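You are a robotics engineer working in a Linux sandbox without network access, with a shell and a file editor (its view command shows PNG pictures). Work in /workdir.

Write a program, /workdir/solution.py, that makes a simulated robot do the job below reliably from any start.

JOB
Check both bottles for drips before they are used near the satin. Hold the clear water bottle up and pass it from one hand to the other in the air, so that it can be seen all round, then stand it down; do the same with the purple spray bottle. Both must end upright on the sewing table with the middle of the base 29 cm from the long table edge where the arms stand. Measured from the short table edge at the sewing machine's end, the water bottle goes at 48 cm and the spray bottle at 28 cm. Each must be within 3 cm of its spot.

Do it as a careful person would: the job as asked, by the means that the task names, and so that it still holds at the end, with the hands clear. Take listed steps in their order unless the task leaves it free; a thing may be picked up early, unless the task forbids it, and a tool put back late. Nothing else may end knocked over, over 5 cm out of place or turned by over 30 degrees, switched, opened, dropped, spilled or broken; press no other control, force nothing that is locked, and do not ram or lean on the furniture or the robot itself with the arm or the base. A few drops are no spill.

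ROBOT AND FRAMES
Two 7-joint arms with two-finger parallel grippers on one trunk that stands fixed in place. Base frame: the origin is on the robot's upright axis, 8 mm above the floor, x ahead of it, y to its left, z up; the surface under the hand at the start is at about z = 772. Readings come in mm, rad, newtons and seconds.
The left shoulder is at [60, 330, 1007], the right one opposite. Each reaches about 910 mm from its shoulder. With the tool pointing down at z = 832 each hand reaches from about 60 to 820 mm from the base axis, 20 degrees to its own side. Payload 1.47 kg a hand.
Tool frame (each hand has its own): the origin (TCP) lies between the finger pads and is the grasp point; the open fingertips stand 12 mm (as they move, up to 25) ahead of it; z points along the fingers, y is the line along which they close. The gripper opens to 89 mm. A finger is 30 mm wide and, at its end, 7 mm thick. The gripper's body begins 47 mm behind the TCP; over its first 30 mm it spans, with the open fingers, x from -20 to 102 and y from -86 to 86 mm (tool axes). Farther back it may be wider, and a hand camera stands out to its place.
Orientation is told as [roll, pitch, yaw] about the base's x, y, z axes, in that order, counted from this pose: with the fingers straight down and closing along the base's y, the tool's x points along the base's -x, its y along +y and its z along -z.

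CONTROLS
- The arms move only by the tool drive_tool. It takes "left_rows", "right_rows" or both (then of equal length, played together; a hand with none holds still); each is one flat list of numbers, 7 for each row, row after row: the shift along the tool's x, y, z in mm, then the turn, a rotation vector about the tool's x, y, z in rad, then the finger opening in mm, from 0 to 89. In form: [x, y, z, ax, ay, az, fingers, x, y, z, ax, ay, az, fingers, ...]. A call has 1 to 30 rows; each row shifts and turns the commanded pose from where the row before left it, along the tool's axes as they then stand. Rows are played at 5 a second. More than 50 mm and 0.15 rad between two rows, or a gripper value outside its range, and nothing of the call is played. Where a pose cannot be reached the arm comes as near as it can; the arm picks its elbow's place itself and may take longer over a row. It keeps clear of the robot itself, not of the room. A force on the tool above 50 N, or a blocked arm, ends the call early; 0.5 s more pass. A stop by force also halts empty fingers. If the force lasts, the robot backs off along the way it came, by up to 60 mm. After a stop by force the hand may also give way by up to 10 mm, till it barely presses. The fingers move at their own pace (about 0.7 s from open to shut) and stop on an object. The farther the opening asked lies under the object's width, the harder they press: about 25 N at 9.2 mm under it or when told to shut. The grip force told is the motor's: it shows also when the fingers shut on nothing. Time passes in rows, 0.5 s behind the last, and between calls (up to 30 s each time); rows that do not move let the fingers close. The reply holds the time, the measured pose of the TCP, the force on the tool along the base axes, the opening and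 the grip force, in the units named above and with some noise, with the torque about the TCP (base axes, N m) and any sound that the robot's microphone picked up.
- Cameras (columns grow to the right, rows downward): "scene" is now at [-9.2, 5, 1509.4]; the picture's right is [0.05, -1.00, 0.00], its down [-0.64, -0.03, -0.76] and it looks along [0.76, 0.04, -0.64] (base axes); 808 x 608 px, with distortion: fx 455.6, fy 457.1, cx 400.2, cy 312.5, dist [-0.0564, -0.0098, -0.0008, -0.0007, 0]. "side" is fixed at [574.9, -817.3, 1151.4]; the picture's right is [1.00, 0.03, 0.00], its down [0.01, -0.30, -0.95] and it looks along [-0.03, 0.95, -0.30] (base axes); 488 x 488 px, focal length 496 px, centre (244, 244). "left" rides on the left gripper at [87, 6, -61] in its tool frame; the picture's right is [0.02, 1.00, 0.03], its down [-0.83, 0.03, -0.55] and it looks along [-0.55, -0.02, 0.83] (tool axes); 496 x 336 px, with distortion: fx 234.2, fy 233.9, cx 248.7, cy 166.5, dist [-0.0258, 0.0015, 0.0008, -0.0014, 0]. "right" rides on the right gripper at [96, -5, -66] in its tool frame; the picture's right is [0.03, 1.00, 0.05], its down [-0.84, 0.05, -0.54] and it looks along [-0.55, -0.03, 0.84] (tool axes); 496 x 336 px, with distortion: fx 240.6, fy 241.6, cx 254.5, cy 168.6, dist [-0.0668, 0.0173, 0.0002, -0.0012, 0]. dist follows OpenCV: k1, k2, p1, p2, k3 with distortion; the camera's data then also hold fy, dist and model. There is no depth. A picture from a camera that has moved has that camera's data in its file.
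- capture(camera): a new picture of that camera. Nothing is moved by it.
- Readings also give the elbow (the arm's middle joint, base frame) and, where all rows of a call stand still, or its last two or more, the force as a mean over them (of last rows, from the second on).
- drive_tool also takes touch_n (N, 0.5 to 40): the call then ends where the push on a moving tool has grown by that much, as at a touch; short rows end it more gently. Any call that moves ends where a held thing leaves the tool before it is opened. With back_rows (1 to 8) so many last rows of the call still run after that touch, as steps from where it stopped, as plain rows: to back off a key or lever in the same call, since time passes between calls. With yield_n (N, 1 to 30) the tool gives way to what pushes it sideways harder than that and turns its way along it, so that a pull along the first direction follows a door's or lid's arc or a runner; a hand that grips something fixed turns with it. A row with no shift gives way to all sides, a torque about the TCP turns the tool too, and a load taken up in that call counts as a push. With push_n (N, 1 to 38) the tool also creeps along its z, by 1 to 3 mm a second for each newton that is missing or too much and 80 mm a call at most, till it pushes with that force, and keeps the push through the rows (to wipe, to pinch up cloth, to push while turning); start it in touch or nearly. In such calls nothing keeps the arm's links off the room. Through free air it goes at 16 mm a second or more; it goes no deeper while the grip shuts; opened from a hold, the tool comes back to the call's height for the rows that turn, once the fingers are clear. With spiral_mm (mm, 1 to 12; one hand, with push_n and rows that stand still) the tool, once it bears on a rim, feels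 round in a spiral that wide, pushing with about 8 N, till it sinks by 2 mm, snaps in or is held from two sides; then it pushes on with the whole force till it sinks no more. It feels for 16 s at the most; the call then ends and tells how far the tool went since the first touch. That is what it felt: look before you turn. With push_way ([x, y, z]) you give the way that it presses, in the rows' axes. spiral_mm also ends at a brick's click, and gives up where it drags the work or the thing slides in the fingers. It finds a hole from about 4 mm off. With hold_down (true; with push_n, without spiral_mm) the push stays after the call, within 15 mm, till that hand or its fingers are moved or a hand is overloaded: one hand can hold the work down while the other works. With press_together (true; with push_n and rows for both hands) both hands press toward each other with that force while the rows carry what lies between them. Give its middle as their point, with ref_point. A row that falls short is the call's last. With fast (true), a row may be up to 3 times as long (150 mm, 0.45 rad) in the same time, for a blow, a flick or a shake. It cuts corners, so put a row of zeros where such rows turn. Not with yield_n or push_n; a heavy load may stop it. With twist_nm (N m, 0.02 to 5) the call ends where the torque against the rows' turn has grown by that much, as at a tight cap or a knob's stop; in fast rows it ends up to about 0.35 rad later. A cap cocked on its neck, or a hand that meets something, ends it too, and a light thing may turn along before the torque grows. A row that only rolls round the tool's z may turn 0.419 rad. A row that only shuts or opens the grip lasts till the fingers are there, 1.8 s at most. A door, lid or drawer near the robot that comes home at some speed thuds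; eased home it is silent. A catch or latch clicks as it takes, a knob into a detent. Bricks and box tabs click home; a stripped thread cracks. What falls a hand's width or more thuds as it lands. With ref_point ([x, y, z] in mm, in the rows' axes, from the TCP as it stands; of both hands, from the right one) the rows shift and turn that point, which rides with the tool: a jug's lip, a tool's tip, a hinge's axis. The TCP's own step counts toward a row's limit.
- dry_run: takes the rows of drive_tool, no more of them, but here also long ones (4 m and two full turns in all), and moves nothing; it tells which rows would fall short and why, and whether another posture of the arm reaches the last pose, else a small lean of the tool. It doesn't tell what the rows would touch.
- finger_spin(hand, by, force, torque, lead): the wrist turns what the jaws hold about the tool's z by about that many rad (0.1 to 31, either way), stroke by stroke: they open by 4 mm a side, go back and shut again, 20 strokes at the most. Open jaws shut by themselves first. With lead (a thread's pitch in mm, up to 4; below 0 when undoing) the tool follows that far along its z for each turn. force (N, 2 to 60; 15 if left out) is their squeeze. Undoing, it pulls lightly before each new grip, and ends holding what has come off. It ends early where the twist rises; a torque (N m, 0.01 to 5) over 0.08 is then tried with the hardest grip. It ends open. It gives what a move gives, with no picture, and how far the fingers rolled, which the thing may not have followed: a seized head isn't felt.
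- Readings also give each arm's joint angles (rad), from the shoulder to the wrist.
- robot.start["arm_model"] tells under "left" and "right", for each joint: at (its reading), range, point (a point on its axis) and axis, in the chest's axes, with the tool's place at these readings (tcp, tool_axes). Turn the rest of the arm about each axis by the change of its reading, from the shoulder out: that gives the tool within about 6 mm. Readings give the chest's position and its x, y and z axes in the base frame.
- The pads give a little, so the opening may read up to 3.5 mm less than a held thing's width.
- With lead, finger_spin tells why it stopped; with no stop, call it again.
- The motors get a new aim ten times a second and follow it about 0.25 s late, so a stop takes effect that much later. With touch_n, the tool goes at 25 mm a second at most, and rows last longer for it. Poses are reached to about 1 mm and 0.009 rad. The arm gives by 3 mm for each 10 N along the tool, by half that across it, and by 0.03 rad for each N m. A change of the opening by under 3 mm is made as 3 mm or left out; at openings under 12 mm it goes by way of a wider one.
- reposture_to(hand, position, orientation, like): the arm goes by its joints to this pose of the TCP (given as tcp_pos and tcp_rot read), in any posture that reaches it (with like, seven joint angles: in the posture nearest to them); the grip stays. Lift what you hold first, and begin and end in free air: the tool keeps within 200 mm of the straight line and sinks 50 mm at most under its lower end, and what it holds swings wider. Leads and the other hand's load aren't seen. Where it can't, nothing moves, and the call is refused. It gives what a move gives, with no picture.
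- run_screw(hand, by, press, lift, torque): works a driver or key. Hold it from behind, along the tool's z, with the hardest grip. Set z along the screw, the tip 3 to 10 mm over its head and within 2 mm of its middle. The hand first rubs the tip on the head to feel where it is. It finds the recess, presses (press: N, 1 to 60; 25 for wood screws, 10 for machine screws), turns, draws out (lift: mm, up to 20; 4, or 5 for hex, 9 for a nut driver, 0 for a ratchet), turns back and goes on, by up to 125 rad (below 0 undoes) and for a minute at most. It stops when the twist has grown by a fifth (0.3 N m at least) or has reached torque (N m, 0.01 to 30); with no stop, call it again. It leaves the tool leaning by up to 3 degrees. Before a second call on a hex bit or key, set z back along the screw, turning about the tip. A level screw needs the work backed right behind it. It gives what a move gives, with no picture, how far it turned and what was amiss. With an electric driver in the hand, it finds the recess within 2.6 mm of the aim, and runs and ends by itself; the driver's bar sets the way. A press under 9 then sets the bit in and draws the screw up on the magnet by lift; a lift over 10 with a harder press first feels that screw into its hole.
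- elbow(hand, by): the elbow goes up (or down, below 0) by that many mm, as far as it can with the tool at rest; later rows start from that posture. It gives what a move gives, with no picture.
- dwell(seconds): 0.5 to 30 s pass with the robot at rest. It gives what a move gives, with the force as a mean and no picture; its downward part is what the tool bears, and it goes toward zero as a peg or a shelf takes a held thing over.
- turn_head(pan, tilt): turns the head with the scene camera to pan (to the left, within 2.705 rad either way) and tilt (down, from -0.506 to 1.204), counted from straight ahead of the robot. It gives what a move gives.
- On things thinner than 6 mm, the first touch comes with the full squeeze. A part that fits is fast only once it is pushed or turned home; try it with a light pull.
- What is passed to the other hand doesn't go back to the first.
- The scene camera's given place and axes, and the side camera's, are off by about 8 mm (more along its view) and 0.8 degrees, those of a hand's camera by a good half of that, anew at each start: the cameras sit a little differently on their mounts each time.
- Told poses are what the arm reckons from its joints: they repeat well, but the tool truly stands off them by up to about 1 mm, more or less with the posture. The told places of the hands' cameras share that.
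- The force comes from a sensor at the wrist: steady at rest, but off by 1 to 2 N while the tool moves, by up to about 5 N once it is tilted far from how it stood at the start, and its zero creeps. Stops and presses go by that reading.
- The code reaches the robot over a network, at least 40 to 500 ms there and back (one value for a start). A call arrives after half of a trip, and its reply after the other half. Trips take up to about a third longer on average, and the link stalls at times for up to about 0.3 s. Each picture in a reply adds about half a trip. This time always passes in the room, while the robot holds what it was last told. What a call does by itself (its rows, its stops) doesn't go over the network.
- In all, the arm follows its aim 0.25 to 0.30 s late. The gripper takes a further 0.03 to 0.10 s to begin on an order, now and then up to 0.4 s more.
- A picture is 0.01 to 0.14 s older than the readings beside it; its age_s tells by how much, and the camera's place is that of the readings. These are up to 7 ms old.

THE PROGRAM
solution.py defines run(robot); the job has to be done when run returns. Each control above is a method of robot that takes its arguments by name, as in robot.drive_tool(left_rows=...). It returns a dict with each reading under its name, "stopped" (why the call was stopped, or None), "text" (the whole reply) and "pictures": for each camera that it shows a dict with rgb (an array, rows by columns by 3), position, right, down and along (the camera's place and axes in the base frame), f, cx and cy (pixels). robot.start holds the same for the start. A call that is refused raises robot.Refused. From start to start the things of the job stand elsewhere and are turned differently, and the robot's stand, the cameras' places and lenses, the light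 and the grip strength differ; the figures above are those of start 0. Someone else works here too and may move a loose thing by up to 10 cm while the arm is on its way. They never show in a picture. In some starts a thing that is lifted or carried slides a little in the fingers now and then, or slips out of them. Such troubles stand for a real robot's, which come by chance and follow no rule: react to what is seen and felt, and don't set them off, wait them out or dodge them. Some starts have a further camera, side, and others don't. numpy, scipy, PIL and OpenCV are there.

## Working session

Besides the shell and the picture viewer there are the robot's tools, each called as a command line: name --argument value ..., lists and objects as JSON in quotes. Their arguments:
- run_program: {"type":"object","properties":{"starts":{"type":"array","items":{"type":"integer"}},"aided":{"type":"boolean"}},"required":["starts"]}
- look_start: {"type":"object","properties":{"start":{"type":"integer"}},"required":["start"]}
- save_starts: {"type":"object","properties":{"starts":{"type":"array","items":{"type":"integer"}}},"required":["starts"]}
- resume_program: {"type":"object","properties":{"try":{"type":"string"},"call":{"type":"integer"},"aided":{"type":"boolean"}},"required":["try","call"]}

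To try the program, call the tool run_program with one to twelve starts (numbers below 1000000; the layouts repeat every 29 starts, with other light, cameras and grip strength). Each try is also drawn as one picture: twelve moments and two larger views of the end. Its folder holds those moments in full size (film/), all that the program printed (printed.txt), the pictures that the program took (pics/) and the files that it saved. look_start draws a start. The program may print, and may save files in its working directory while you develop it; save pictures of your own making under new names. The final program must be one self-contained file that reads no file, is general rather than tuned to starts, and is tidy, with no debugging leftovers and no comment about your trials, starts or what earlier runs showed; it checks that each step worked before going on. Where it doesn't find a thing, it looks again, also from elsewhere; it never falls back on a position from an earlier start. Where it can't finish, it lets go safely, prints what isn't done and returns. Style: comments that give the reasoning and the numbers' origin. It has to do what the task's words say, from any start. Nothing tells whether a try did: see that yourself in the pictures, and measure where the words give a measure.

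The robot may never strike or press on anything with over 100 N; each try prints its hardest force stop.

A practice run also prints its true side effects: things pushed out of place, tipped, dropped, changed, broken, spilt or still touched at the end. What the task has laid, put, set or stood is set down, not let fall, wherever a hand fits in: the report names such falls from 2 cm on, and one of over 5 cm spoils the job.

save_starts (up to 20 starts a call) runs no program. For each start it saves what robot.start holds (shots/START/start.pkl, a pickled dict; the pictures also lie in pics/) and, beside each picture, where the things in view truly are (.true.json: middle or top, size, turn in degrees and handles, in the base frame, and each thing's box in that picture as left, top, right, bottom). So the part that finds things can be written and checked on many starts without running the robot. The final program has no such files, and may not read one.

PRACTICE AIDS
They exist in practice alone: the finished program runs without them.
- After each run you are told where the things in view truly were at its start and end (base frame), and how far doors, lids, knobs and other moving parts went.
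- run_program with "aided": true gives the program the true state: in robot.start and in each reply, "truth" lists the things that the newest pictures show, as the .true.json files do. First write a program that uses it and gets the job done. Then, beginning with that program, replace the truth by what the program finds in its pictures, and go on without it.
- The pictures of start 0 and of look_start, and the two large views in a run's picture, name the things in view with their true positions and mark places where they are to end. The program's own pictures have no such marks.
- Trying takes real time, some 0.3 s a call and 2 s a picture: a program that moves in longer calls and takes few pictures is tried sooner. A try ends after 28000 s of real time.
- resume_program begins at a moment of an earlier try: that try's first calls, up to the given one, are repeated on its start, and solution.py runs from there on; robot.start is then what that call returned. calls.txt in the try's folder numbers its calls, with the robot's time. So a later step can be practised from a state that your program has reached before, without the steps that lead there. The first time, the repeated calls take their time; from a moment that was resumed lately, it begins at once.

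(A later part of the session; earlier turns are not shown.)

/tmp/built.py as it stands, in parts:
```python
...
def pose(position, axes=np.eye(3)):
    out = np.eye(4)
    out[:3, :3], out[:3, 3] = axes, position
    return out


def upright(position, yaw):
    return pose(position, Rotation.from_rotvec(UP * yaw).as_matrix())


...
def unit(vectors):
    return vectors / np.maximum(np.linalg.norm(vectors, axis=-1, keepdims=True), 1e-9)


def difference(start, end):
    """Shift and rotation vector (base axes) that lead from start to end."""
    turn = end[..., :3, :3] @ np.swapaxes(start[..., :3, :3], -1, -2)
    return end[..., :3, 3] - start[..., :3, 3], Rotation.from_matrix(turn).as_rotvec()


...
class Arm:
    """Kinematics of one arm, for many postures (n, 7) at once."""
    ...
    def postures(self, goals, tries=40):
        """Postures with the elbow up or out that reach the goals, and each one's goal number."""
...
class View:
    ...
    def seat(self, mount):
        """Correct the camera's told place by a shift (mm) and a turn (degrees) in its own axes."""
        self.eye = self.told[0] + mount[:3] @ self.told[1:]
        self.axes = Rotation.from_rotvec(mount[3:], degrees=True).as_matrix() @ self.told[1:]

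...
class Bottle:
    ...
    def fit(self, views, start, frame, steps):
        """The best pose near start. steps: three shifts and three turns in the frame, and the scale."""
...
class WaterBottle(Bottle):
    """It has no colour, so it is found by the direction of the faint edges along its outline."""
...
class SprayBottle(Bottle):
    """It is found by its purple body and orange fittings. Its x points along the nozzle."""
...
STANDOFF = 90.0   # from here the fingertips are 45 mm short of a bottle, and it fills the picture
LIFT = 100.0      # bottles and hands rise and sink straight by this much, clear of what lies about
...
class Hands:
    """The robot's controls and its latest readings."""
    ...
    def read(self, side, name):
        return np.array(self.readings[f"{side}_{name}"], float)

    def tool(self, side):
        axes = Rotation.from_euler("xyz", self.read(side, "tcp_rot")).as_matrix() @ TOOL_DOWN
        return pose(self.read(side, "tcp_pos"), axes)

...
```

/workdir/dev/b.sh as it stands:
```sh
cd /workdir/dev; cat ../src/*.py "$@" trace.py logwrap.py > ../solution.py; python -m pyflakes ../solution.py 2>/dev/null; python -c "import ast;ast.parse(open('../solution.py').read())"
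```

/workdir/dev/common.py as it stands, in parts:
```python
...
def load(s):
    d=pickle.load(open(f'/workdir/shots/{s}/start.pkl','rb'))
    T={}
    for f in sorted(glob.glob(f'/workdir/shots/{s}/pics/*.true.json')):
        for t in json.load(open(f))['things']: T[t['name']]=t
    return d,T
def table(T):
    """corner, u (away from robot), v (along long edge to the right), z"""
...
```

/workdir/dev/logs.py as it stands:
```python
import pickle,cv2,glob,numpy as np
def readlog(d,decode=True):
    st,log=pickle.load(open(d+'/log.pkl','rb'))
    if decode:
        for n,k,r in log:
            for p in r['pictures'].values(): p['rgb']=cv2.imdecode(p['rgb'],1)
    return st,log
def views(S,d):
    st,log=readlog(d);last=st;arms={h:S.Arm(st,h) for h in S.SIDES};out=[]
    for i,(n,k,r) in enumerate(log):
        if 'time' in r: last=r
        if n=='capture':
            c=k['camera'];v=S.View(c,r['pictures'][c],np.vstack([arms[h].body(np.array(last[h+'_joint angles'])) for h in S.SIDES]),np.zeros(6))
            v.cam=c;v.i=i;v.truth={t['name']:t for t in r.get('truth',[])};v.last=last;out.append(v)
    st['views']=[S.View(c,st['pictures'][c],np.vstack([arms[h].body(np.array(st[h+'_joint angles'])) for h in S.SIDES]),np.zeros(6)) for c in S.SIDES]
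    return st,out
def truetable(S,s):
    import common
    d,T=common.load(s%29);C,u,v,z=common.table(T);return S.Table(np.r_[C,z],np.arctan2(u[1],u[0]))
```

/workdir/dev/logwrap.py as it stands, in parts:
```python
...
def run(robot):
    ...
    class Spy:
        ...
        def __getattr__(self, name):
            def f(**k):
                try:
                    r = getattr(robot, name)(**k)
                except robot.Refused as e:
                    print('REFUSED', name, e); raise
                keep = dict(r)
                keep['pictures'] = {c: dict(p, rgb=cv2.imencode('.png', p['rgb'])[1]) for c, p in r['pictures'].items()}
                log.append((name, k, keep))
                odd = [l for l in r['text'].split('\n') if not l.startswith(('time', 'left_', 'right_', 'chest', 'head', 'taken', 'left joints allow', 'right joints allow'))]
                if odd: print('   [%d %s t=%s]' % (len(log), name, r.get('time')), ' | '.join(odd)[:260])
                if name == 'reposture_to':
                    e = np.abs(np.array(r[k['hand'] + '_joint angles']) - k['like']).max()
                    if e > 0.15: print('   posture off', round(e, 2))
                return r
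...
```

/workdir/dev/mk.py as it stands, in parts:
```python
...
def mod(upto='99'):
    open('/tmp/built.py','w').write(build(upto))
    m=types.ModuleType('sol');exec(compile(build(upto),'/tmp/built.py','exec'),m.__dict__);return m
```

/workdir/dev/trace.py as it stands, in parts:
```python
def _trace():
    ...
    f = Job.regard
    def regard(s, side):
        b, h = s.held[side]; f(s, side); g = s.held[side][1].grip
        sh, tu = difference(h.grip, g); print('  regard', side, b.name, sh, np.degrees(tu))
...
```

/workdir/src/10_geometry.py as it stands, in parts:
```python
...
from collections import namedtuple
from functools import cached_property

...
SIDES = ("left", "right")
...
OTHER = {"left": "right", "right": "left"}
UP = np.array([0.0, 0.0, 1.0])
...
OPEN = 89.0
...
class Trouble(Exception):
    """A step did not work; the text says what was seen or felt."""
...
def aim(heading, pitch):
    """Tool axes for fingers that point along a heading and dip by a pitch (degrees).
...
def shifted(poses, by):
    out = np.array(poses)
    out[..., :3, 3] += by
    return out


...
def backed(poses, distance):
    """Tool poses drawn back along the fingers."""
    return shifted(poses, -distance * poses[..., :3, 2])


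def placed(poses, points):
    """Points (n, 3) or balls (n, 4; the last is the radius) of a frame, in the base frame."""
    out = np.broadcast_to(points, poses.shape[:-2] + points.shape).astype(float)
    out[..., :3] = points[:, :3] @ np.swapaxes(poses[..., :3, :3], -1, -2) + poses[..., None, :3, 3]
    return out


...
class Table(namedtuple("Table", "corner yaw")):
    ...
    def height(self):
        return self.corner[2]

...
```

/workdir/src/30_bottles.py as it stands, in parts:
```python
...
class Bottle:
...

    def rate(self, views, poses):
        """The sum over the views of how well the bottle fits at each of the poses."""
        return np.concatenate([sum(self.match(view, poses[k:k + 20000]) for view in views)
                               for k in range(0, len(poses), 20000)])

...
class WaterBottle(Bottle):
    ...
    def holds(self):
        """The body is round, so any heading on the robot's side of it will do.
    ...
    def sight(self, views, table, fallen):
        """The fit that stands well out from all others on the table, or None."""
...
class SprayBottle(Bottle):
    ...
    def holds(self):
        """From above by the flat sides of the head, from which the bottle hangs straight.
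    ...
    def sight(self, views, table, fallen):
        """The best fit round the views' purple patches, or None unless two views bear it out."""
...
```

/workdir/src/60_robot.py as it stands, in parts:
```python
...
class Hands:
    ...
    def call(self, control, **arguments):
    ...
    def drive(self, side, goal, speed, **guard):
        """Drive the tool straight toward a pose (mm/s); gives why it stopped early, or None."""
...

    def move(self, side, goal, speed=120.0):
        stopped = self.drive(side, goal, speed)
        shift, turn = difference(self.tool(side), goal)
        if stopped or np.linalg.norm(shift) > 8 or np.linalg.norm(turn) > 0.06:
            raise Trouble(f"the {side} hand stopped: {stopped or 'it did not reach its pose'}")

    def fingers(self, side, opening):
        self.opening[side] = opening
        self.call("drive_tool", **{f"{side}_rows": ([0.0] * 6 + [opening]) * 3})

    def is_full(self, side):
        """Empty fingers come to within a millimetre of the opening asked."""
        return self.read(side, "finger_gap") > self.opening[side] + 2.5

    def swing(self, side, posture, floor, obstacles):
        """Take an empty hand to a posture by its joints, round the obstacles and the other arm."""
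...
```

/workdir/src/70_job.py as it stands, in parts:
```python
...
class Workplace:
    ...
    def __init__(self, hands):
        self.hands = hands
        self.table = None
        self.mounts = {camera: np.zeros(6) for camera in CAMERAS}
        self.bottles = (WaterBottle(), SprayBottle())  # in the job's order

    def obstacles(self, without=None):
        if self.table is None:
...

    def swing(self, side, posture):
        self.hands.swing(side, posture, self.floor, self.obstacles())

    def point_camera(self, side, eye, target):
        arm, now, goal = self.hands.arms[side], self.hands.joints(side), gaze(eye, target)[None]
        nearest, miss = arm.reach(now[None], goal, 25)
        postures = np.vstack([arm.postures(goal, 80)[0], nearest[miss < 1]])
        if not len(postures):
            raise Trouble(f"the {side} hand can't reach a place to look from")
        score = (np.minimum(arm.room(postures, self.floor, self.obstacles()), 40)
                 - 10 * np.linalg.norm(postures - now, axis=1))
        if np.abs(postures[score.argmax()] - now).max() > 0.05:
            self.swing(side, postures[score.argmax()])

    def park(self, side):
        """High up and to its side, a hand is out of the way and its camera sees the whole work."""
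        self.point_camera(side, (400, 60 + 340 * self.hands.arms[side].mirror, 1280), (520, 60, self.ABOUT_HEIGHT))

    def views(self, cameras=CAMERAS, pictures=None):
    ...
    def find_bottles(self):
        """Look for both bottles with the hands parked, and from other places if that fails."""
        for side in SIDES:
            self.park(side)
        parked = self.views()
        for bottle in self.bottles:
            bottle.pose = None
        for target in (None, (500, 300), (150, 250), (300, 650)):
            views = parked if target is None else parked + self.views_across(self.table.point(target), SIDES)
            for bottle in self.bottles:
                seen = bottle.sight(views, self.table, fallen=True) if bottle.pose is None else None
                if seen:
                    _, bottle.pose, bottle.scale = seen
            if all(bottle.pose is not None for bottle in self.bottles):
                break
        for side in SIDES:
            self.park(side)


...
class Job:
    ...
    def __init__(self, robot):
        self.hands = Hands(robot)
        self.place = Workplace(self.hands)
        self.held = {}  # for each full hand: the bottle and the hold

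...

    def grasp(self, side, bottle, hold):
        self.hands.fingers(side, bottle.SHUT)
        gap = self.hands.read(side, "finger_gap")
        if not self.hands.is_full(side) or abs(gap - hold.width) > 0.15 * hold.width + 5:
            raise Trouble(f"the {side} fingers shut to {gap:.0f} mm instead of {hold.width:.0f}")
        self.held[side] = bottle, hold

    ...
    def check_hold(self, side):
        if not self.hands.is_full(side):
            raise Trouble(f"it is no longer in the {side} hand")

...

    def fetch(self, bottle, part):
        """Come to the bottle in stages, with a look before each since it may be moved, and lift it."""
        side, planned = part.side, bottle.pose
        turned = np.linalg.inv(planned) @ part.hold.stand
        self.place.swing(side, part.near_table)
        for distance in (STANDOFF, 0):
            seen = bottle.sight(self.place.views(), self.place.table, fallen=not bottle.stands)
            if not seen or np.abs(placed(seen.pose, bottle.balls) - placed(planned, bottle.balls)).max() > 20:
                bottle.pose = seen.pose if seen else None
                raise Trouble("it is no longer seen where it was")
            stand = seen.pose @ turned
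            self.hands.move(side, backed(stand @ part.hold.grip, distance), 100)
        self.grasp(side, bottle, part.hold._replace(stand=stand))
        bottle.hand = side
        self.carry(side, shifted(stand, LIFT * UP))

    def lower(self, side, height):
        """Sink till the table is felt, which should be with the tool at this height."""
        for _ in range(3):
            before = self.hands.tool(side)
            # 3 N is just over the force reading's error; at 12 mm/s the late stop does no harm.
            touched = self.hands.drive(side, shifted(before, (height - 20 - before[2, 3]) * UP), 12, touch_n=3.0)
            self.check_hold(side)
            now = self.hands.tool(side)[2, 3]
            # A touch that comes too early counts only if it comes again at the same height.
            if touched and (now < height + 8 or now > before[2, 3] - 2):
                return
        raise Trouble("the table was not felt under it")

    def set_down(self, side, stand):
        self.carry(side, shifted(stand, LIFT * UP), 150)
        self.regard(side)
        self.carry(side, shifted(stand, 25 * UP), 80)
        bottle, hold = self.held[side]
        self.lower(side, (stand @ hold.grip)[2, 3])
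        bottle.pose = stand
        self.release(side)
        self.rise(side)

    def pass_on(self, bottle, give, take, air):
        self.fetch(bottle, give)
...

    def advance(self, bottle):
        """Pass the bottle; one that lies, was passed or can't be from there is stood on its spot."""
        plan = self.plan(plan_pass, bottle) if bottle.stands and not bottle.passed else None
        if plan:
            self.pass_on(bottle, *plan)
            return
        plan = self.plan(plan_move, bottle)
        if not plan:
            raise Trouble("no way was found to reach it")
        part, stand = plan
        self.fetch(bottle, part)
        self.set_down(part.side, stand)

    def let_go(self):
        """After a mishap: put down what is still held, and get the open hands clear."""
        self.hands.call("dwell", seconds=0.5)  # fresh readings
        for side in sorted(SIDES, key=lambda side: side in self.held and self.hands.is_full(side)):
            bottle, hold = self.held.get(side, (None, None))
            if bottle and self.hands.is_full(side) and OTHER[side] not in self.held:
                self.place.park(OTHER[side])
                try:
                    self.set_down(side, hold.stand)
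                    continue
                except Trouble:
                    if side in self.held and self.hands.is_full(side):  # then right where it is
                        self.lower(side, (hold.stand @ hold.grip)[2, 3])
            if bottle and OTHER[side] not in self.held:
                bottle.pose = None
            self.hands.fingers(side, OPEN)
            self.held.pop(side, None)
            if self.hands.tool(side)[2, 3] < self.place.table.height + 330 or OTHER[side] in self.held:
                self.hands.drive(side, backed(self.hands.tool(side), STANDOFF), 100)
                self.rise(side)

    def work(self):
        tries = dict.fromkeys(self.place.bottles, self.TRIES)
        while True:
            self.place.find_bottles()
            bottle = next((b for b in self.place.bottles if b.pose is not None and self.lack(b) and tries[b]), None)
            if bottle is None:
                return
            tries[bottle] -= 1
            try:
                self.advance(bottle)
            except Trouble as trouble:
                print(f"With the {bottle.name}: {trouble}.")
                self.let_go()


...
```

```bash
cd /workdir; cat runs/006_start8/out.txt | cut -c1-220; echo; cat runs/006_start1/out.txt | cut -c1-200 | grep -v "by as much as"
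```

```text
TABLE 244.6 410.5 786.0 0.0027795049062270655
  search water bottle 3 1.20/0.26 [797.3 116.6 786. ] [0. 0.] 1.000 1.6s
  search spray bottle 3 2.57/0.00 [310.  151.4 786. ] [-91.   0.] 0.940 1.1s
  search spray bottle 3 1.65/0.00 [280.9  93.  811.1] [170.7  89.4] 1.000 1.0s
PLAN t=36.6 plan_pass water bottle [('left', 74), ('right', 82)] (array([250., 280.]), 160) 4.6s
  search water bottle 3 0.96/0.26 [795.1 115.9 786. ] [0. 0.] 1.000 1.7s
  search water bottle 3 0.94/0.24 [795.8 114.9 786. ] [0. 0.] 1.000 1.7s
  grasp left water bottle 55.1 59 17.2 [-0.3  0.3  0.2]
  regard left water bottle [ 3.8 -0.  -0.2] [-0.  -0.2 -0. ]
  grasp right water bottle 54.8 59 14.7 [ 2.1 -0.1  0.2]
  regard right water bottle [-2.8  0.   3.4] [ 0.  -0.9  0. ]
   [59 drive_tool t=95.9] stopped in row 15 (right hand): the force on the tool changed by as much as was asked; the commanded pose now lies on the row's line, as far along as the tool got
  lower off -3.1
  search water bottle 3 1.20/0.28 [535.8 -69.9 786. ] [0. 0.] 1.000 1.4s
  search spray bottle 3 2.57/0.00 [309.8 151.7 786. ] [-91.1   0. ] 0.940 1.0s
  search spray bottle 3 1.64/0.00 [286.   94.9 808.6] [172.1  88.9] 0.940 0.8s
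PLAN t=105.6 plan_pass spray bottle [('left', 40), ('right', 61)] (array([250., 280.]), 160) 3.0s
  search spray bottle 3 2.04/0.00 [310.  150.9 786. ] [-90.   0.] 0.932 1.0s
  search spray bottle 3 1.99/0.00 [310.1 150.9 786. ] [-90.   0.] 0.932 0.9s
  grasp left spray bottle 23.2 24 24.6 [-0.1  0.1 -0.2]
   posture off 0.16
  regard left spray bottle [ 1.  -0.  -0.4] [ 0.  -1.1  0. ]
  grasp right spray bottle 48.4 50 24.5 [0.  0.2 0.1]
   [96 drive_tool t=159.0] heard: thud | stopped in row 5 (right hand): the held thing left the tool; the commanded pose is now the measured one
With the spray bottle: the right hand stopped: stopped in row 5 (right hand): the held thing left the tool; the commanded pose is now the measured one.
   [102 drive_tool t=169.3] stops so far: 1, the hardest at 57 N | stopped in row 5 (right hand): the force on the tool passed its limit at 57 N (the readings are from after the stop); the commanded pose is now the measu
   [103 drive_tool t=170.5] stops so far: 1, the hardest at 57 N | stopped in row 3 (right hand): the force on the tool changed by as much as was asked; the commanded pose now lies on the row's line, as far along as the 
  lower off 144.3
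   [104 drive_tool t=172.2] stops so far: 1, the hardest at 57 N
   [105 drive_tool t=174.6] stops so far: 1, the hardest at 57 N
   [106 drive_tool t=176.5] stops so far: 1, the hardest at 57 N
   [107 reposture_to t=178.4] stops so far: 1, the hardest at 57 N
   [108 reposture_to t=180.1] stops so far: 1, the hardest at 57 N
   [109 reposture_to t=181.9] stops so far: 1, the hardest at 57 N
   [110 reposture_to t=183.7] stops so far: 1, the hardest at 57 N
  search water bottle 3 1.13/0.28 [536.2 -69.9 786. ] [0. 0.] 1.000 1.2s
  search spray bottle 3 2.51/0.00 [494. 122. 786.] [-24.6   0. ] 0.932 0.8s
  search spray bottle 3 1.50/0.00 [452.8 104.  830.3] [-75.8 102.8] 0.940 0.8s
PLAN t=183.7 plan_move spray bottle [('right', 59)] (array([290., 280.]), 0) 0.3s
   [114 reposture_to t=189.6] stops so far: 1, the hardest at 57 N
   [115 reposture_to t=191.3] stops so far: 1, the hardest at 57 N
   [116 reposture_to t=193.0] stops so far: 1, the hardest at 57 N
   [117 reposture_to t=194.9] stops so far: 1, the hardest at 57 N
  search spray bottle 3 1.94/0.00 [491.9 122.9 786. ] [-27.8   0. ] 0.951 0.7s
   [121 drive_tool t=198.9] stops so far: 1, the hardest at 57 N
  search spray bottle 3 1.78/0.00 [494.8 120.8 786. ] [-24.7   0. ] 0.936 1.0s
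   [125 drive_tool t=203.3] stops so far: 1, the hardest at 57 N
   [126 drive_tool t=205.2] stops so far: 1, the hardest at 57 N
  grasp right spray bottle 23.2 23 25.0 [-0.2 -0.7  0.1]
   [127 drive_tool t=207.4] stops so far: 1, the hardest at 57 N
   [128 drive_tool t=209.3] stops so far: 1, the hardest at 57 N
  regard right spray bottle [-2.5  0.   1.7] [-0.  -2.6 -0. ]
   [132 drive_tool t=213.2] stops so far: 1, the hardest at 57 N
   [133 drive_tool t=216.7] stops so far: 1, the hardest at 57 N | stopped in row 14 (right hand): the force on the tool changed by as much as was asked; the commanded pose now lies on the row's line, as far along as the
  lower off -1.0
   [134 drive_tool t=218.6] stops so far: 1, the hardest at 57 N
   [135 drive_tool t=220.9] stops so far: 1, the hardest at 57 N
   [136 drive_tool t=222.9] stops so far: 1, the hardest at 57 N
   [137 reposture_to t=224.7] stops so far: 1, the hardest at 57 N
   [138 reposture_to t=226.5] stops so far: 1, the hardest at 57 N
   [139 reposture_to t=228.2] stops so far: 1, the hardest at 57 N
  search water bottle 3 1.21/0.33 [535.8 -69.9 786. ] [0. 0.] 1.000 1.1s
  search spray bottle 3 2.44/0.00 [542.2 132.6 786. ] [1.2 0. ] 0.936 0.7s
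  search spray bottle 3 1.49/0.00 [528.  170.  832.5] [ 27.2 104.3] 0.932 1.0s
The water bottle was passed and is on its spot.
The spray bottle was passed and is on its spot.

TABLE 309.0 377.7 785.0 -0.12043330938424796
  search water bottle 3 1.24/0.33 [819.5  18.1 785. ] [0. 0.] 1.000 1.5s
  search spray bottle 3 2.46/0.00 [486.6 258.2 785. ] [-97.5   0. ] 1.022 1.1s
  search spray bottle 3 1.85/0.00 [516.1 309.  879.5] [-13.7 139.6] 1.000 2.0s
PLAN t=36.2 plan_pass water bottle [('right', 62), ('left', 41)] (array([250., 480.]), 230) 4.1s
  search water bottle 3 1.00/0.26 [820.6  17.7 785. ] [0. 0.] 1.000 1.4s
  search water bottle 3 0.97/0.24 [821.   18.1 785. ] [0. 0.] 1.000 1.6s
  grasp right water bottle 54.9 59 22.1 [-3.1 -4.3  2.3]
  regard right water bottle [-3.3  0.  -0.7] [-0.  -0.2  0. ]
  grasp left water bottle 54.3 59 22.1 [-2.2 -0.4 -0.5]
  regard left water bottle [ 3.3 -0.   4.3] [-0.  -0.4  0. ]
  lower off -3.0
  search water bottle 3 1.13/0.29 [ 537.4 -132.8  785. ] [0. 0.] 1.000 1.2s
  search spray bottle 3 2.34/0.00 [485.8 257.9 785. ] [-99.7   0. ] 1.022 0.8s
  search spray bottle 3 1.64/0.00 [444.2 241.6 811.1] [-65.7  89.7] 1.022 0.9s
PLAN t=118.5 plan_pass spray bottle [('left', 81), ('right', 60)] (array([250., 280.]), 160) 1.5s
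  search spray bottle 3 1.79/0.00 [486.6 257.  785. ] [-98.6   0. ] 1.030 0.8s
  search spray bottle 3 1.82/0.00 [486.5 257.  785. ] [-98.6   0. ] 1.030 0.8s
  grasp left spray bottle 25.5 26 23.6 [-0.9  0.7  0.3]
  regard left spray bottle [-2.8  0.   5.8] [0.  1.3 0. ]
  grasp right spray bottle 53.2 54 23.7 [-4.4 -1.8  1.8]
  regard right spray bottle [ 7.9 -0.   0. ] [ 0.  -2.8  0. ]
  lower off 1.8
   posture off 0.18
  search water bottle 3 1.14/0.29 [ 537.4 -133.1  785. ] [0. 0.] 1.000 1.2s
  search spray bottle 3 2.39/0.00 [567.4  63.9 785. ] [-31.1   0. ] 1.030 0.7s
  search spray bottle 3 1.40/0.00 [518.7 115.8 821.9] [-113.6   96.6] 1.022 0.9s
The water bottle was passed and is on its spot.
The spray bottle was passed and is on its spot.
```

View /workdir/runs/006_start8/film.png

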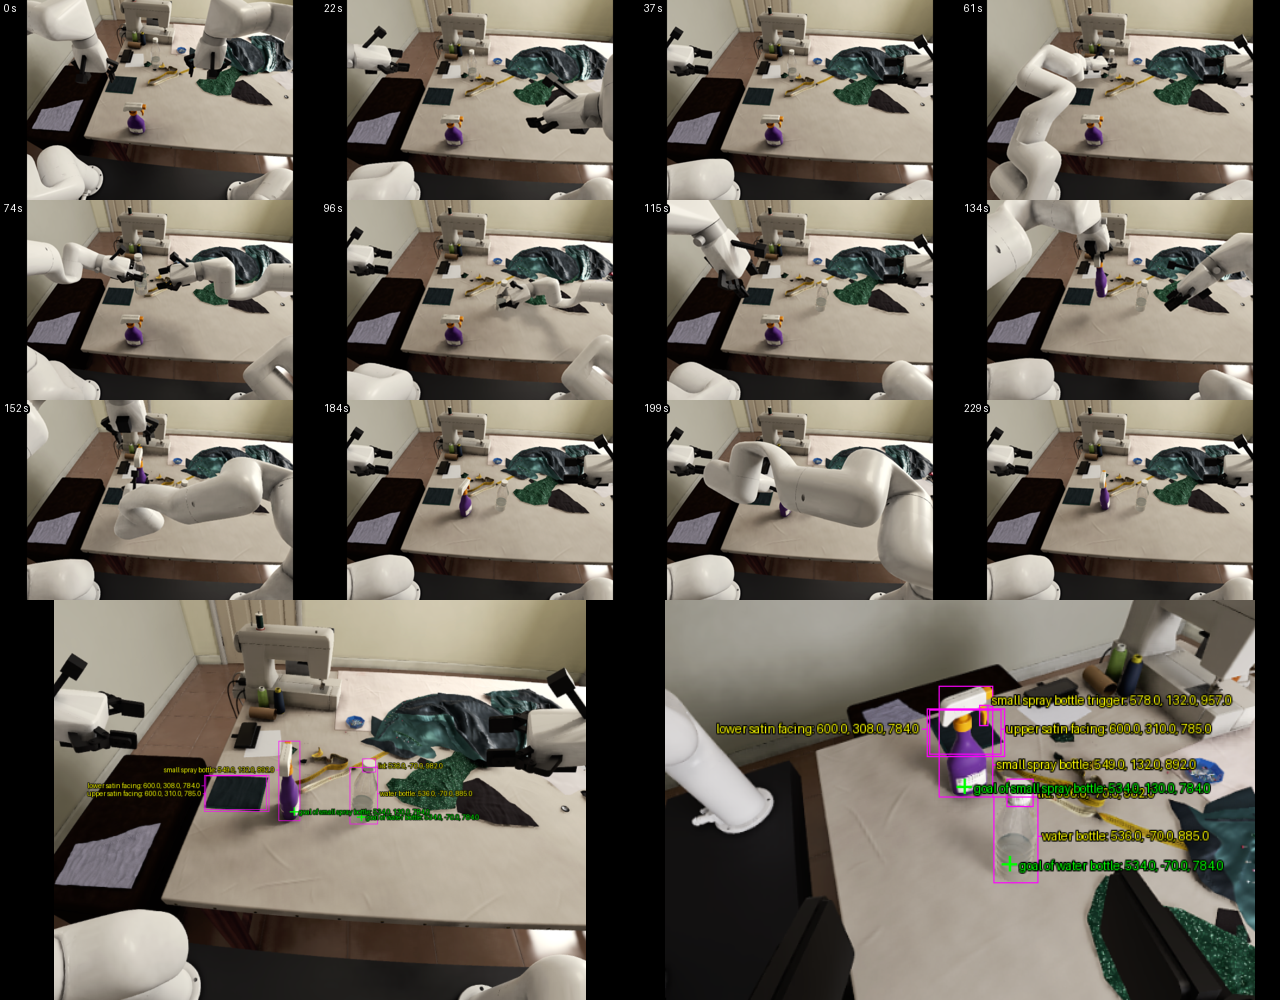

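```bash
cd /workdir/dev; cat > rd.py <<'E'
from logs import *;import sys
st,log=readlog('../runs/'+sys.argv[1],False);h=sys.argv[2]
for i in range(int(sys.argv[3]),min(len(log),int(sys.argv[4]))+1):
    n,k,r=log[i-1]
    if 'time' in r: print(i,n,r['time'],*[r[f'{h}_{x}'] for x in('tcp_pos','force','ft_torque','finger_gap','grasp_force')],(r['stopped'] or '')[:60])
E
python rd.py 006_start8 right 88 104
cat > treg.py <<'E'
from logs import *;from mk import *;S=mod();import common,time,sys
np.set_printoptions(precision=1,suppress=True,linewidth=200)
CAL=pickle.load(open('cal.pkl','rb'))
R={}
for s in range(1,13):
    st,V=views(S,f'../runs/005_start{s}');tt=truetable(S,s)
    for v in V: v.seat(CAL[s][v.camera])
    for k in range(9,len(V)-3):
        vs=V[k:k+3]
        if vs[2].i-vs[0].i!=2 or vs[2].cam!='scene': continue
        H=S.Hands.__new__(S.Hands);H.readings=vs[0].last
        full=[h for h in S.SIDES if 15<H.read(h,'finger_gap')<70]
        if len(full)!=1: continue
        T=H.tool(full[0]);tr={**vs[0].truth,**vs[1].truth,**vs[2].truth}
        n=min(('water bottle','small spray bottle'),key=lambda n:np.linalg.norm(T[:3,3]-tr[n]['centre']) if n in tr else 1e9);t=tr[n]
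        b=S.WaterBottle() if n[0]=='w' else S.SprayBottle()
        if n[0]=='s': b.scale=t['size'][2]/230
        P=S.upright(np.array(t['centre'])-t['size'][2]/2*S.UP,np.radians(t['yaw']+180))@S.pose([-8.5*(n[0]=='s'),0,0])
        g=b.fit(vs,P,T,(3,0,3,0,.03,0,0));sh,tu=S.difference(P,g.pose)
        fw=S.unit((T[:3,2]+T[:3,0])*[1,1,0])
        R.setdefault((n,T[2,3]-P[2,3]>95,P[2,3]-tt.height>80),[]).append([sh@fw,sh[2],np.degrees(tu@T[:3,1]),t['tilt'],100*g.rating])
for k,v in R.items(): print(k,'base fwd, up, turn, true tilt, rating');print(np.array(v).T)
E
python treg.py
```

```text
89 drive_tool 146.1 [480.7, 130.0, 1022.0] [-0.4, 0.0, 0.1] [0.0, 0.02, 0.02] 88.7 0.1 
90 drive_tool 147.8 [480.5, 130.0, 1021.7] [0.0, 0.2, 0.1] [0.06, 0.0, 0.11] 48.4 24.5 
91 drive_tool 149.6 [480.7, 130.0, 1020.8] [-0.2, -0.3, -0.1] [0.01, 0.06, 0.05] 48.4 24.8 
92 drive_tool 152.0 [480.7, 129.9, 1020.7] [-0.2, -0.2, -0.1] [0.0, 0.06, 0.04] 48.4 24.7 
93 reposture_to 153.8 [480.7, 130.2, 1020.8] [-0.2, -0.2, 0.1] [0.01, 0.09, 0.04] 48.4 24.6 
94 reposture_to 155.6 [480.6, 130.2, 1020.8] [-0.3, 0.0, 0.2] [0.01, 0.09, 0.01] 48.4 25.0 
95 reposture_to 157.4 [480.6, 130.1, 1020.8] [-0.6, 0.2, -0.1] [0.0, 0.04, -0.02] 48.4 24.7 
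96 drive_tool 159.0 [498.7, 133.0, 1007.5] [-0.7, -1.0, 0.1] [-0.11, 0.08, 0.06] 23.2 24.8 stopped in row 5 (right hand): the held thing left the tool;
97 dwell 160.2 [498.0, 133.1, 1007.3] [-0.4, -1.6, 1.9] [-0.26, 0.2, 0.09] 23.2 25.2 
98 drive_tool 161.5 [498.0, 133.2, 1007.3] [-0.3, -1.7, 2.4] [-0.27, 0.19, 0.1] 23.2 24.8 
99 drive_tool 163.9 [498.0, 133.2, 1007.3] [-0.2, -1.7, 2.4] [-0.28, 0.17, 0.11] 23.2 24.7 
100 drive_tool 165.8 [497.9, 133.2, 1007.3] [-0.2, -1.8, 2.7] [-0.28, 0.2, 0.09] 23.2 24.9 
101 reposture_to 167.6 [498.0, 133.1, 1007.3] [-0.2, -1.6, 3.1] [-0.25, 0.24, 0.09] 23.2 24.7 
102 drive_tool 169.3 [520.3, 142.8, 1005.4] [-0.6, -2.4, 3.2] [-0.33, 0.22, 0.21] 24.9 24.6 stopped in row 5 (right hand): the force on the tool passed 
103 drive_tool 170.5 [520.8, 142.5, 1005.3] [-0.8, -1.9, 2.4] [-0.3, 0.24, 0.13] 24.9 25.4 stopped in row 3 (right hand): the force on the tool changed
104 drive_tool 172.2 [521.2, 143.4, 1005.2] [-0.1, -0.2, -0.1] [0.0, -0.01, 0.04] 88.7 0.0 
('water bottle', np.True_, np.True_) base fwd, up, turn, true tilt, rating
[[-4.1 -4.6 -2.4  0.7 -2.1 -3.  -2.5 -0.9 -2.  -1.3  3.5 -2.6]
 [ 0.2  2.4  1.8  4.3  0.3  1.4 -1.5  2.4  1.7  0.6  2.4  1. ]
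 [-1.5 -1.3 -0.6 -0.2 -1.1 -1.7 -1.1 -0.2 -0.6 -1.5  0.9 -0.9]
 [ 0.   1.   1.   0.   1.   1.   0.   0.   0.   0.   0.   1. ]
 [35.4 30.9 27.6 41.6 53.4 42.2 45.  50.9 56.9 50.9 22.7 34.9]]
('water bottle', np.False_, np.True_) base fwd, up, turn, true tilt, rating
[[ 0.7 -0.6 -1.3 -5.6  3.3  1.7 -1.   2.  -1.3 -3.6 -2.8  1.5]
 [ 0.7  2.5  3.6  3.   3.7  2.6  0.7  3.7  3.  -1.3  1.4  3.9]
 [ 0.4 -0.2 -0.9 -1.7  0.9  0.9  0.   0.  -1.3 -1.1 -0.9  0.2]
 [ 0.   1.   1.   0.   1.   1.   0.   0.   0.   0.   0.   1. ]
 [32.7 32.3 26.  37.9 43.4 37.6 41.4 42.8 42.4 36.6 31.5 41.9]]
('water bottle', np.False_, np.False_) base fwd, up, turn, true tilt, rating
[[ 1.3 -0.1  0.4 -1.   4.4  2.1 -1.5 -2.   0.8  3.6 -3.3  2.2]
 [ 1.1  4.7  1.   1.6  1.9  3.   3.6  1.   1.3 -1.1  2.6  1.3]
 [ 0.9  0.   0.9 -0.6  1.3  1.1 -1.1 -1.1 -0.   1.1 -1.3  0.2]
 [ 0.   1.   1.   0.   1.   1.   0.   0.   1.   1.   1.   1. ]
 [30.  27.8 25.8 43.1 40.2 43.5 23.1 30.7 40.1 30.7 28.8 39.7]]
('small spray bottle', np.True_, np.True_) base fwd, up, turn, true tilt, rating
[[  5.   -0.6  -2.3  -0.3  -2.3   8.4  -2.6   0.6  -0.6  -2.5  -1.6]
 [  0.8   4.2   2.4   0.5   2.    5.2   1.6   0.4   1.6   4.6   2.7]
 [  0.4  -0.6  -0.2  -1.3  -0.6   1.5  -0.2   1.3  -0.6  -0.6  -0.4]
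 [  1.    0.    0.    0.    0.    0.    0.    2.    0.    0.    0. ]
 [228.1 218.1 169.8 195.4 241.8 200.8 244.8 237.9 215.  228.3 240.1]]
('small spray bottle', np.False_, np.True_) base fwd, up, turn, true tilt, rating
[[  4.5   1.6   0.8   4.    2.    1.2   4.7   0.6   0.3  -2.4   2.7]
 [  3.6   2.7  -8.8  -0.5   2.2   2.9   2.6   4.   -0.8   4.3   4.3]
 [  1.1  -0.2   1.1   0.2   0.4   0.    1.3  -1.1   0.   -1.5   0.4]
 [  0.    0.    0.    0.    1.    0.    0.    2.    0.    0.    0. ]
 [186.5 202.5 140.1 187.2 233.5 189.  230.6 230.5 218.  203.2 231.1]]
('small spray bottle', np.False_, np.False_) base fwd, up, turn, true tilt, rating
[[  3.5   1.4  -8.5  -4.8   0.3  -3.6   2.7  -0.5   2.3  -1.2   0.8]
 [  1.7   3.4   0.6   3.    1.4   3.9   3.4   1.5   0.4   3.4   4.3]
 [  2.4   1.3  -1.7  -1.7  -0.2  -0.9   0.9  -1.3   0.9  -0.4  -0.4]
 [  0.    1.    0.    1.    0.    0.    0.    2.    0.    1.    0. ]
 [239.  242.1 151.9 242.9 259.3 226.5 267.9 247.6 236.9 222.8 249.1]]
```

```bash
cd /workdir && python - <<'E'
p='src/70_job.py';s=open(p).read()
a=s.index('    def grasp(self');b=s.index('    def fetch(self')
s=s[:a]+'''    def check_hold(self, side, hold):
        """The gap has to be the bottle's width, less what the pads and its wall give."""
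        gap = self.hands.read(side, "finger_gap")
        if not self.hands.is_full(side) or abs(gap - hold.width) > 0.15 * hold.width + 5:
            raise Trouble(f"the {side} fingers are {gap:.0f} mm apart instead of {hold.width:.0f}")

    def grasp(self, side, bottle, hold):
        self.hands.fingers(side, bottle.SHUT)
        self.check_hold(side, hold)
        self.holds[side] = hold

    def release(self, side):
        self.hands.fingers(side, OPEN)
        self.holds.pop(side, None)
        self.hands.move(side, backed(self.hands.tool(side), STANDOFF), 100)

    def rise(self, side):
        self.hands.drive(side, shifted(self.hands.tool(side), LIFT * UP), 150)

    def carry(self, side, bottle, goal):
        self.hands.move(side, goal @ self.holds[side].grip, 140)
        self.check_hold(side, self.holds[side])
        bottle.pose = goal

    def regard(self, side, bottle):
        """See whether the bottle has slid along the pads or turned between them."""
        tool = self.hands.tool(side)
        bottle.pose = tool @ np.linalg.inv(self.holds[side].grip)
        seen = bottle.fit(self.place.views(), bottle.pose, tool, (3, 0, 3, 0, 0.03, 0, 0)).pose
        if bottle.distance(seen) > 9:  # less than that may be the cameras' error
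            bottle.pose = seen
            self.holds[side] = self.holds[side]._replace(grip=np.linalg.inv(seen) @ tool)

'''+s[b:]
a=s.index('    def fetch(self');b=s.index('    def advance(self')
s=s[:a]+'''    def fetch(self, bottle, part):
        """Come to the bottle in stages, with a look before each since it may be moved, and lift it."""
        turned = np.linalg.inv(bottle.pose) @ part.hold.stand
        self.place.swing(part.side, part.near_table)
        for distance in (STANDOFF, 0):
            seen = bottle.sight(self.place.views(), self.place.table, fallen=not bottle.stands)
            if not seen or bottle.distance(seen.pose) > 20:
                raise Trouble("it is no longer seen where it was")
            stand = seen.pose @ turned
            self.hands.move(part.side, backed(stand @ part.hold.grip, distance), 100)
        self.grasp(part.side, bottle, part.hold)
        bottle.hand = part.side
        self.carry(part.side, bottle, shifted(stand, LIFT * UP))

    def lower(self, side, height):
        """Sink till the table is felt, which is expected with the tool at this height."""
        last_touch = np.inf
        for _ in range(6):
            tool = self.hands.tool(side)
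            # 3 N is just over the force reading's error; at 12 mm/s the late stop does no harm.
            goal, speed = (height + 20, 25) if tool[2, 3] > height + 30 else (height - 25, 12)
            stopped = self.hands.drive(side, shifted(tool, (goal - tool[2, 3]) * UP), speed, touch_n=3.0)
            if not self.hands.is_full(side):
                raise Trouble(f"it left the {side} hand")
            # A touch that comes too early counts only if it comes again at the same height.
            now = self.hands.tool(side)[2, 3]
            if stopped and (now < height + 6 or now > last_touch - 2):
                return
            last_touch = now if stopped else np.inf
        raise Trouble("the table was not felt under it")

    def set_down(self, side, bottle, stand):
        self.carry(side, bottle, shifted(stand, LIFT * UP))
        self.regard(side, bottle)
        self.carry(side, bottle, shifted(stand, 0.7 * LIFT * UP))
        self.lower(side, (stand @ self.holds[side].grip)[2, 3])
        bottle.pose = stand
        self.release(side)
        self.rise(side)

    def pass_on(self, bottle, give, take, air):
        self.fetch(bottle, give)
        self.carry(give.side, bottle, air)
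        self.place.swing(take.side, take.near_air)
        self.check_hold(give.side, give.hold)
        self.regard(give.side, bottle)
        self.hands.move(take.side, bottle.pose @ take.hold.grip, 100)
        self.grasp(take.side, bottle, take.hold)
        self.release(give.side)
        self.check_hold(take.side, take.hold)
        bottle.hand, bottle.passed = take.side, True
        self.place.park(give.side)
        self.check_hold(take.side, take.hold)
        self.set_down(take.side, bottle, take.hold.stand)

'''+s[b:]
s=s.replace("self.set_down(part.side, stand)","self.set_down(part.side, bottle, stand)")
a=s.index('    def let_go(self');b=s.index('    def work(self')
s=s[:a]+'''    def let_go(self):
        """After a mishap: the last full hand puts its load straight down by touch; all hands get clear."""
        self.hands.call("dwell", seconds=0.7)  # till the fingers have settled
        for side in sorted(SIDES, key=lambda side: (self.hands.is_full(side), side in self.holds)):
            if self.hands.is_full(side) and not self.hands.is_full(OTHER[side]):
                with suppress(Trouble):
                    self.lower(side, self.place.table.height + 50)  # no hold is lower than 25 mm
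            if side not in self.place.parked:
                with suppress(Trouble):
                    self.release(side)
                self.rise(side)

'''+s[b:]
s=s.replace("self.held = {}  # for each full hand: the bottle and the hold","self.holds = {}  # of the hands that hold a bottle")
s=s.replace('''                self.let_go()
''','''                bottle.pose = None
                self.let_go()
''')
s=s.replace('''  # in the job's order
''','''  # in the job's order
        self.parked = set()
''').replace('''    def swing(self, side, posture):
''','''    def swing(self, side, posture):
        self.parked.discard(side)
''').replace('''        if np.abs(postures[score.argmax()] - now).max() > 0.05:
            self.swing(''','''        self.swing(''').replace('''        self.point_camera(side, (400, 60 + 340 * self.hands.arms[side].mirror, 1280), (520, 60, self.ABOUT_HEIGHT))
''','''        if side not in self.parked:
            eye = (400, 60 + 340 * self.hands.arms[side].mirror, 1280)
            self.point_camera(side, eye, (520, 60, self.ABOUT_HEIGHT))
            self.parked.add(side)
''')
open(p,'w').write(s)
p='src/10_geometry.py';s=open(p).read()
s=s.replace("from functools","from contextlib import suppress\nfrom functools");open(p,'w').write(s)
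p='src/30_bottles.py';s=open(p).read()
s=s.replace('''    def rate(self''','''    def distance(self, other):
        """How far any part of the bottle would be from where it is, if it had the other pose."""
        return np.linalg.norm(placed(other, self.balls) - placed(self.pose, self.balls), axis=1).max()

    def rate(self''');open(p,'w').write(s)
p='src/60_robot.py';s=open(p).read()
s=s.replace("def move(self, side, goal, speed=120.0)","def move(self, side, goal, speed)");open(p,'w').write(s)
p='dev/trace.py';s=open(p).read()
s=s.replace('''def regard(s, side):
        b, h = s.held[side]; f(s, side); g = s.held[side][1].grip''','''def regard(s, side, b):
        h = s.holds[side]; f(s, side, b); g = s.holds[side].grip
        if g is h.grip: return''');open(p,'w').write(s)
p='dev/logwrap.py';s=open(p).read()
s=s.replace("'taken',","'taken', 'stops so far',");open(p,'w').write(s)
E
sh dev/b.sh; cd dev; cat > treach.py <<'E'
from mk import *;from common import *
S=mod();np.set_printoptions(precision=2,suppress=True,linewidth=200)
d,T=load(16);arm=S.Arm(d,'right');print(arm.points,arm.tool[:3,3])
for y in (100,0,-100,-200,-330):
    o=[]
    for x in range(600,880,30):
        G=np.array([S.pose((x,y,810),S.aim(h,90)) for h in (0,180)])
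        q,n=arm.postures(G);o.append('%d:%s'%(x,'%.2f'%q[:,3].max() if len(q) else ' -  '))
    print(y,*o)
E
python treach.py
```

```text
[[  60.  -330.     0. ]
 [  60.  -330.     0. ]
 [  31.8 -374.2  288.3]
 [  76.8 -348.4  296.6]
 [ 379.3 -170.   297.6]
 [ 379.3 -170.   297.6]
 [ 444.1 -130.2  200.6]] [ 444.2 -130.3   50.8]
100 600:1.04 630:0.73 660: -   690: -   720: -   750: -   780: -   810: -   840: -   870: -  
0 600:1.47 630:1.30 660:1.09 690:0.78 720: -   750: -   780: -   810: -   840: -   870: -  
-100 600:1.72 630:1.58 660:1.41 690:1.21 720:0.95 750: -   780: -   810: -   840: -   870: -  
-200 600:1.87 630:1.73 660:1.58 690:1.40 720:1.20 750:0.91 780: -   810: -   840: -   870: -  
-330 600:1.94 630:1.81 660:1.65 690:1.49 720:1.29 750:1.04 780:0.60 810: -   840: -   870: -  
```

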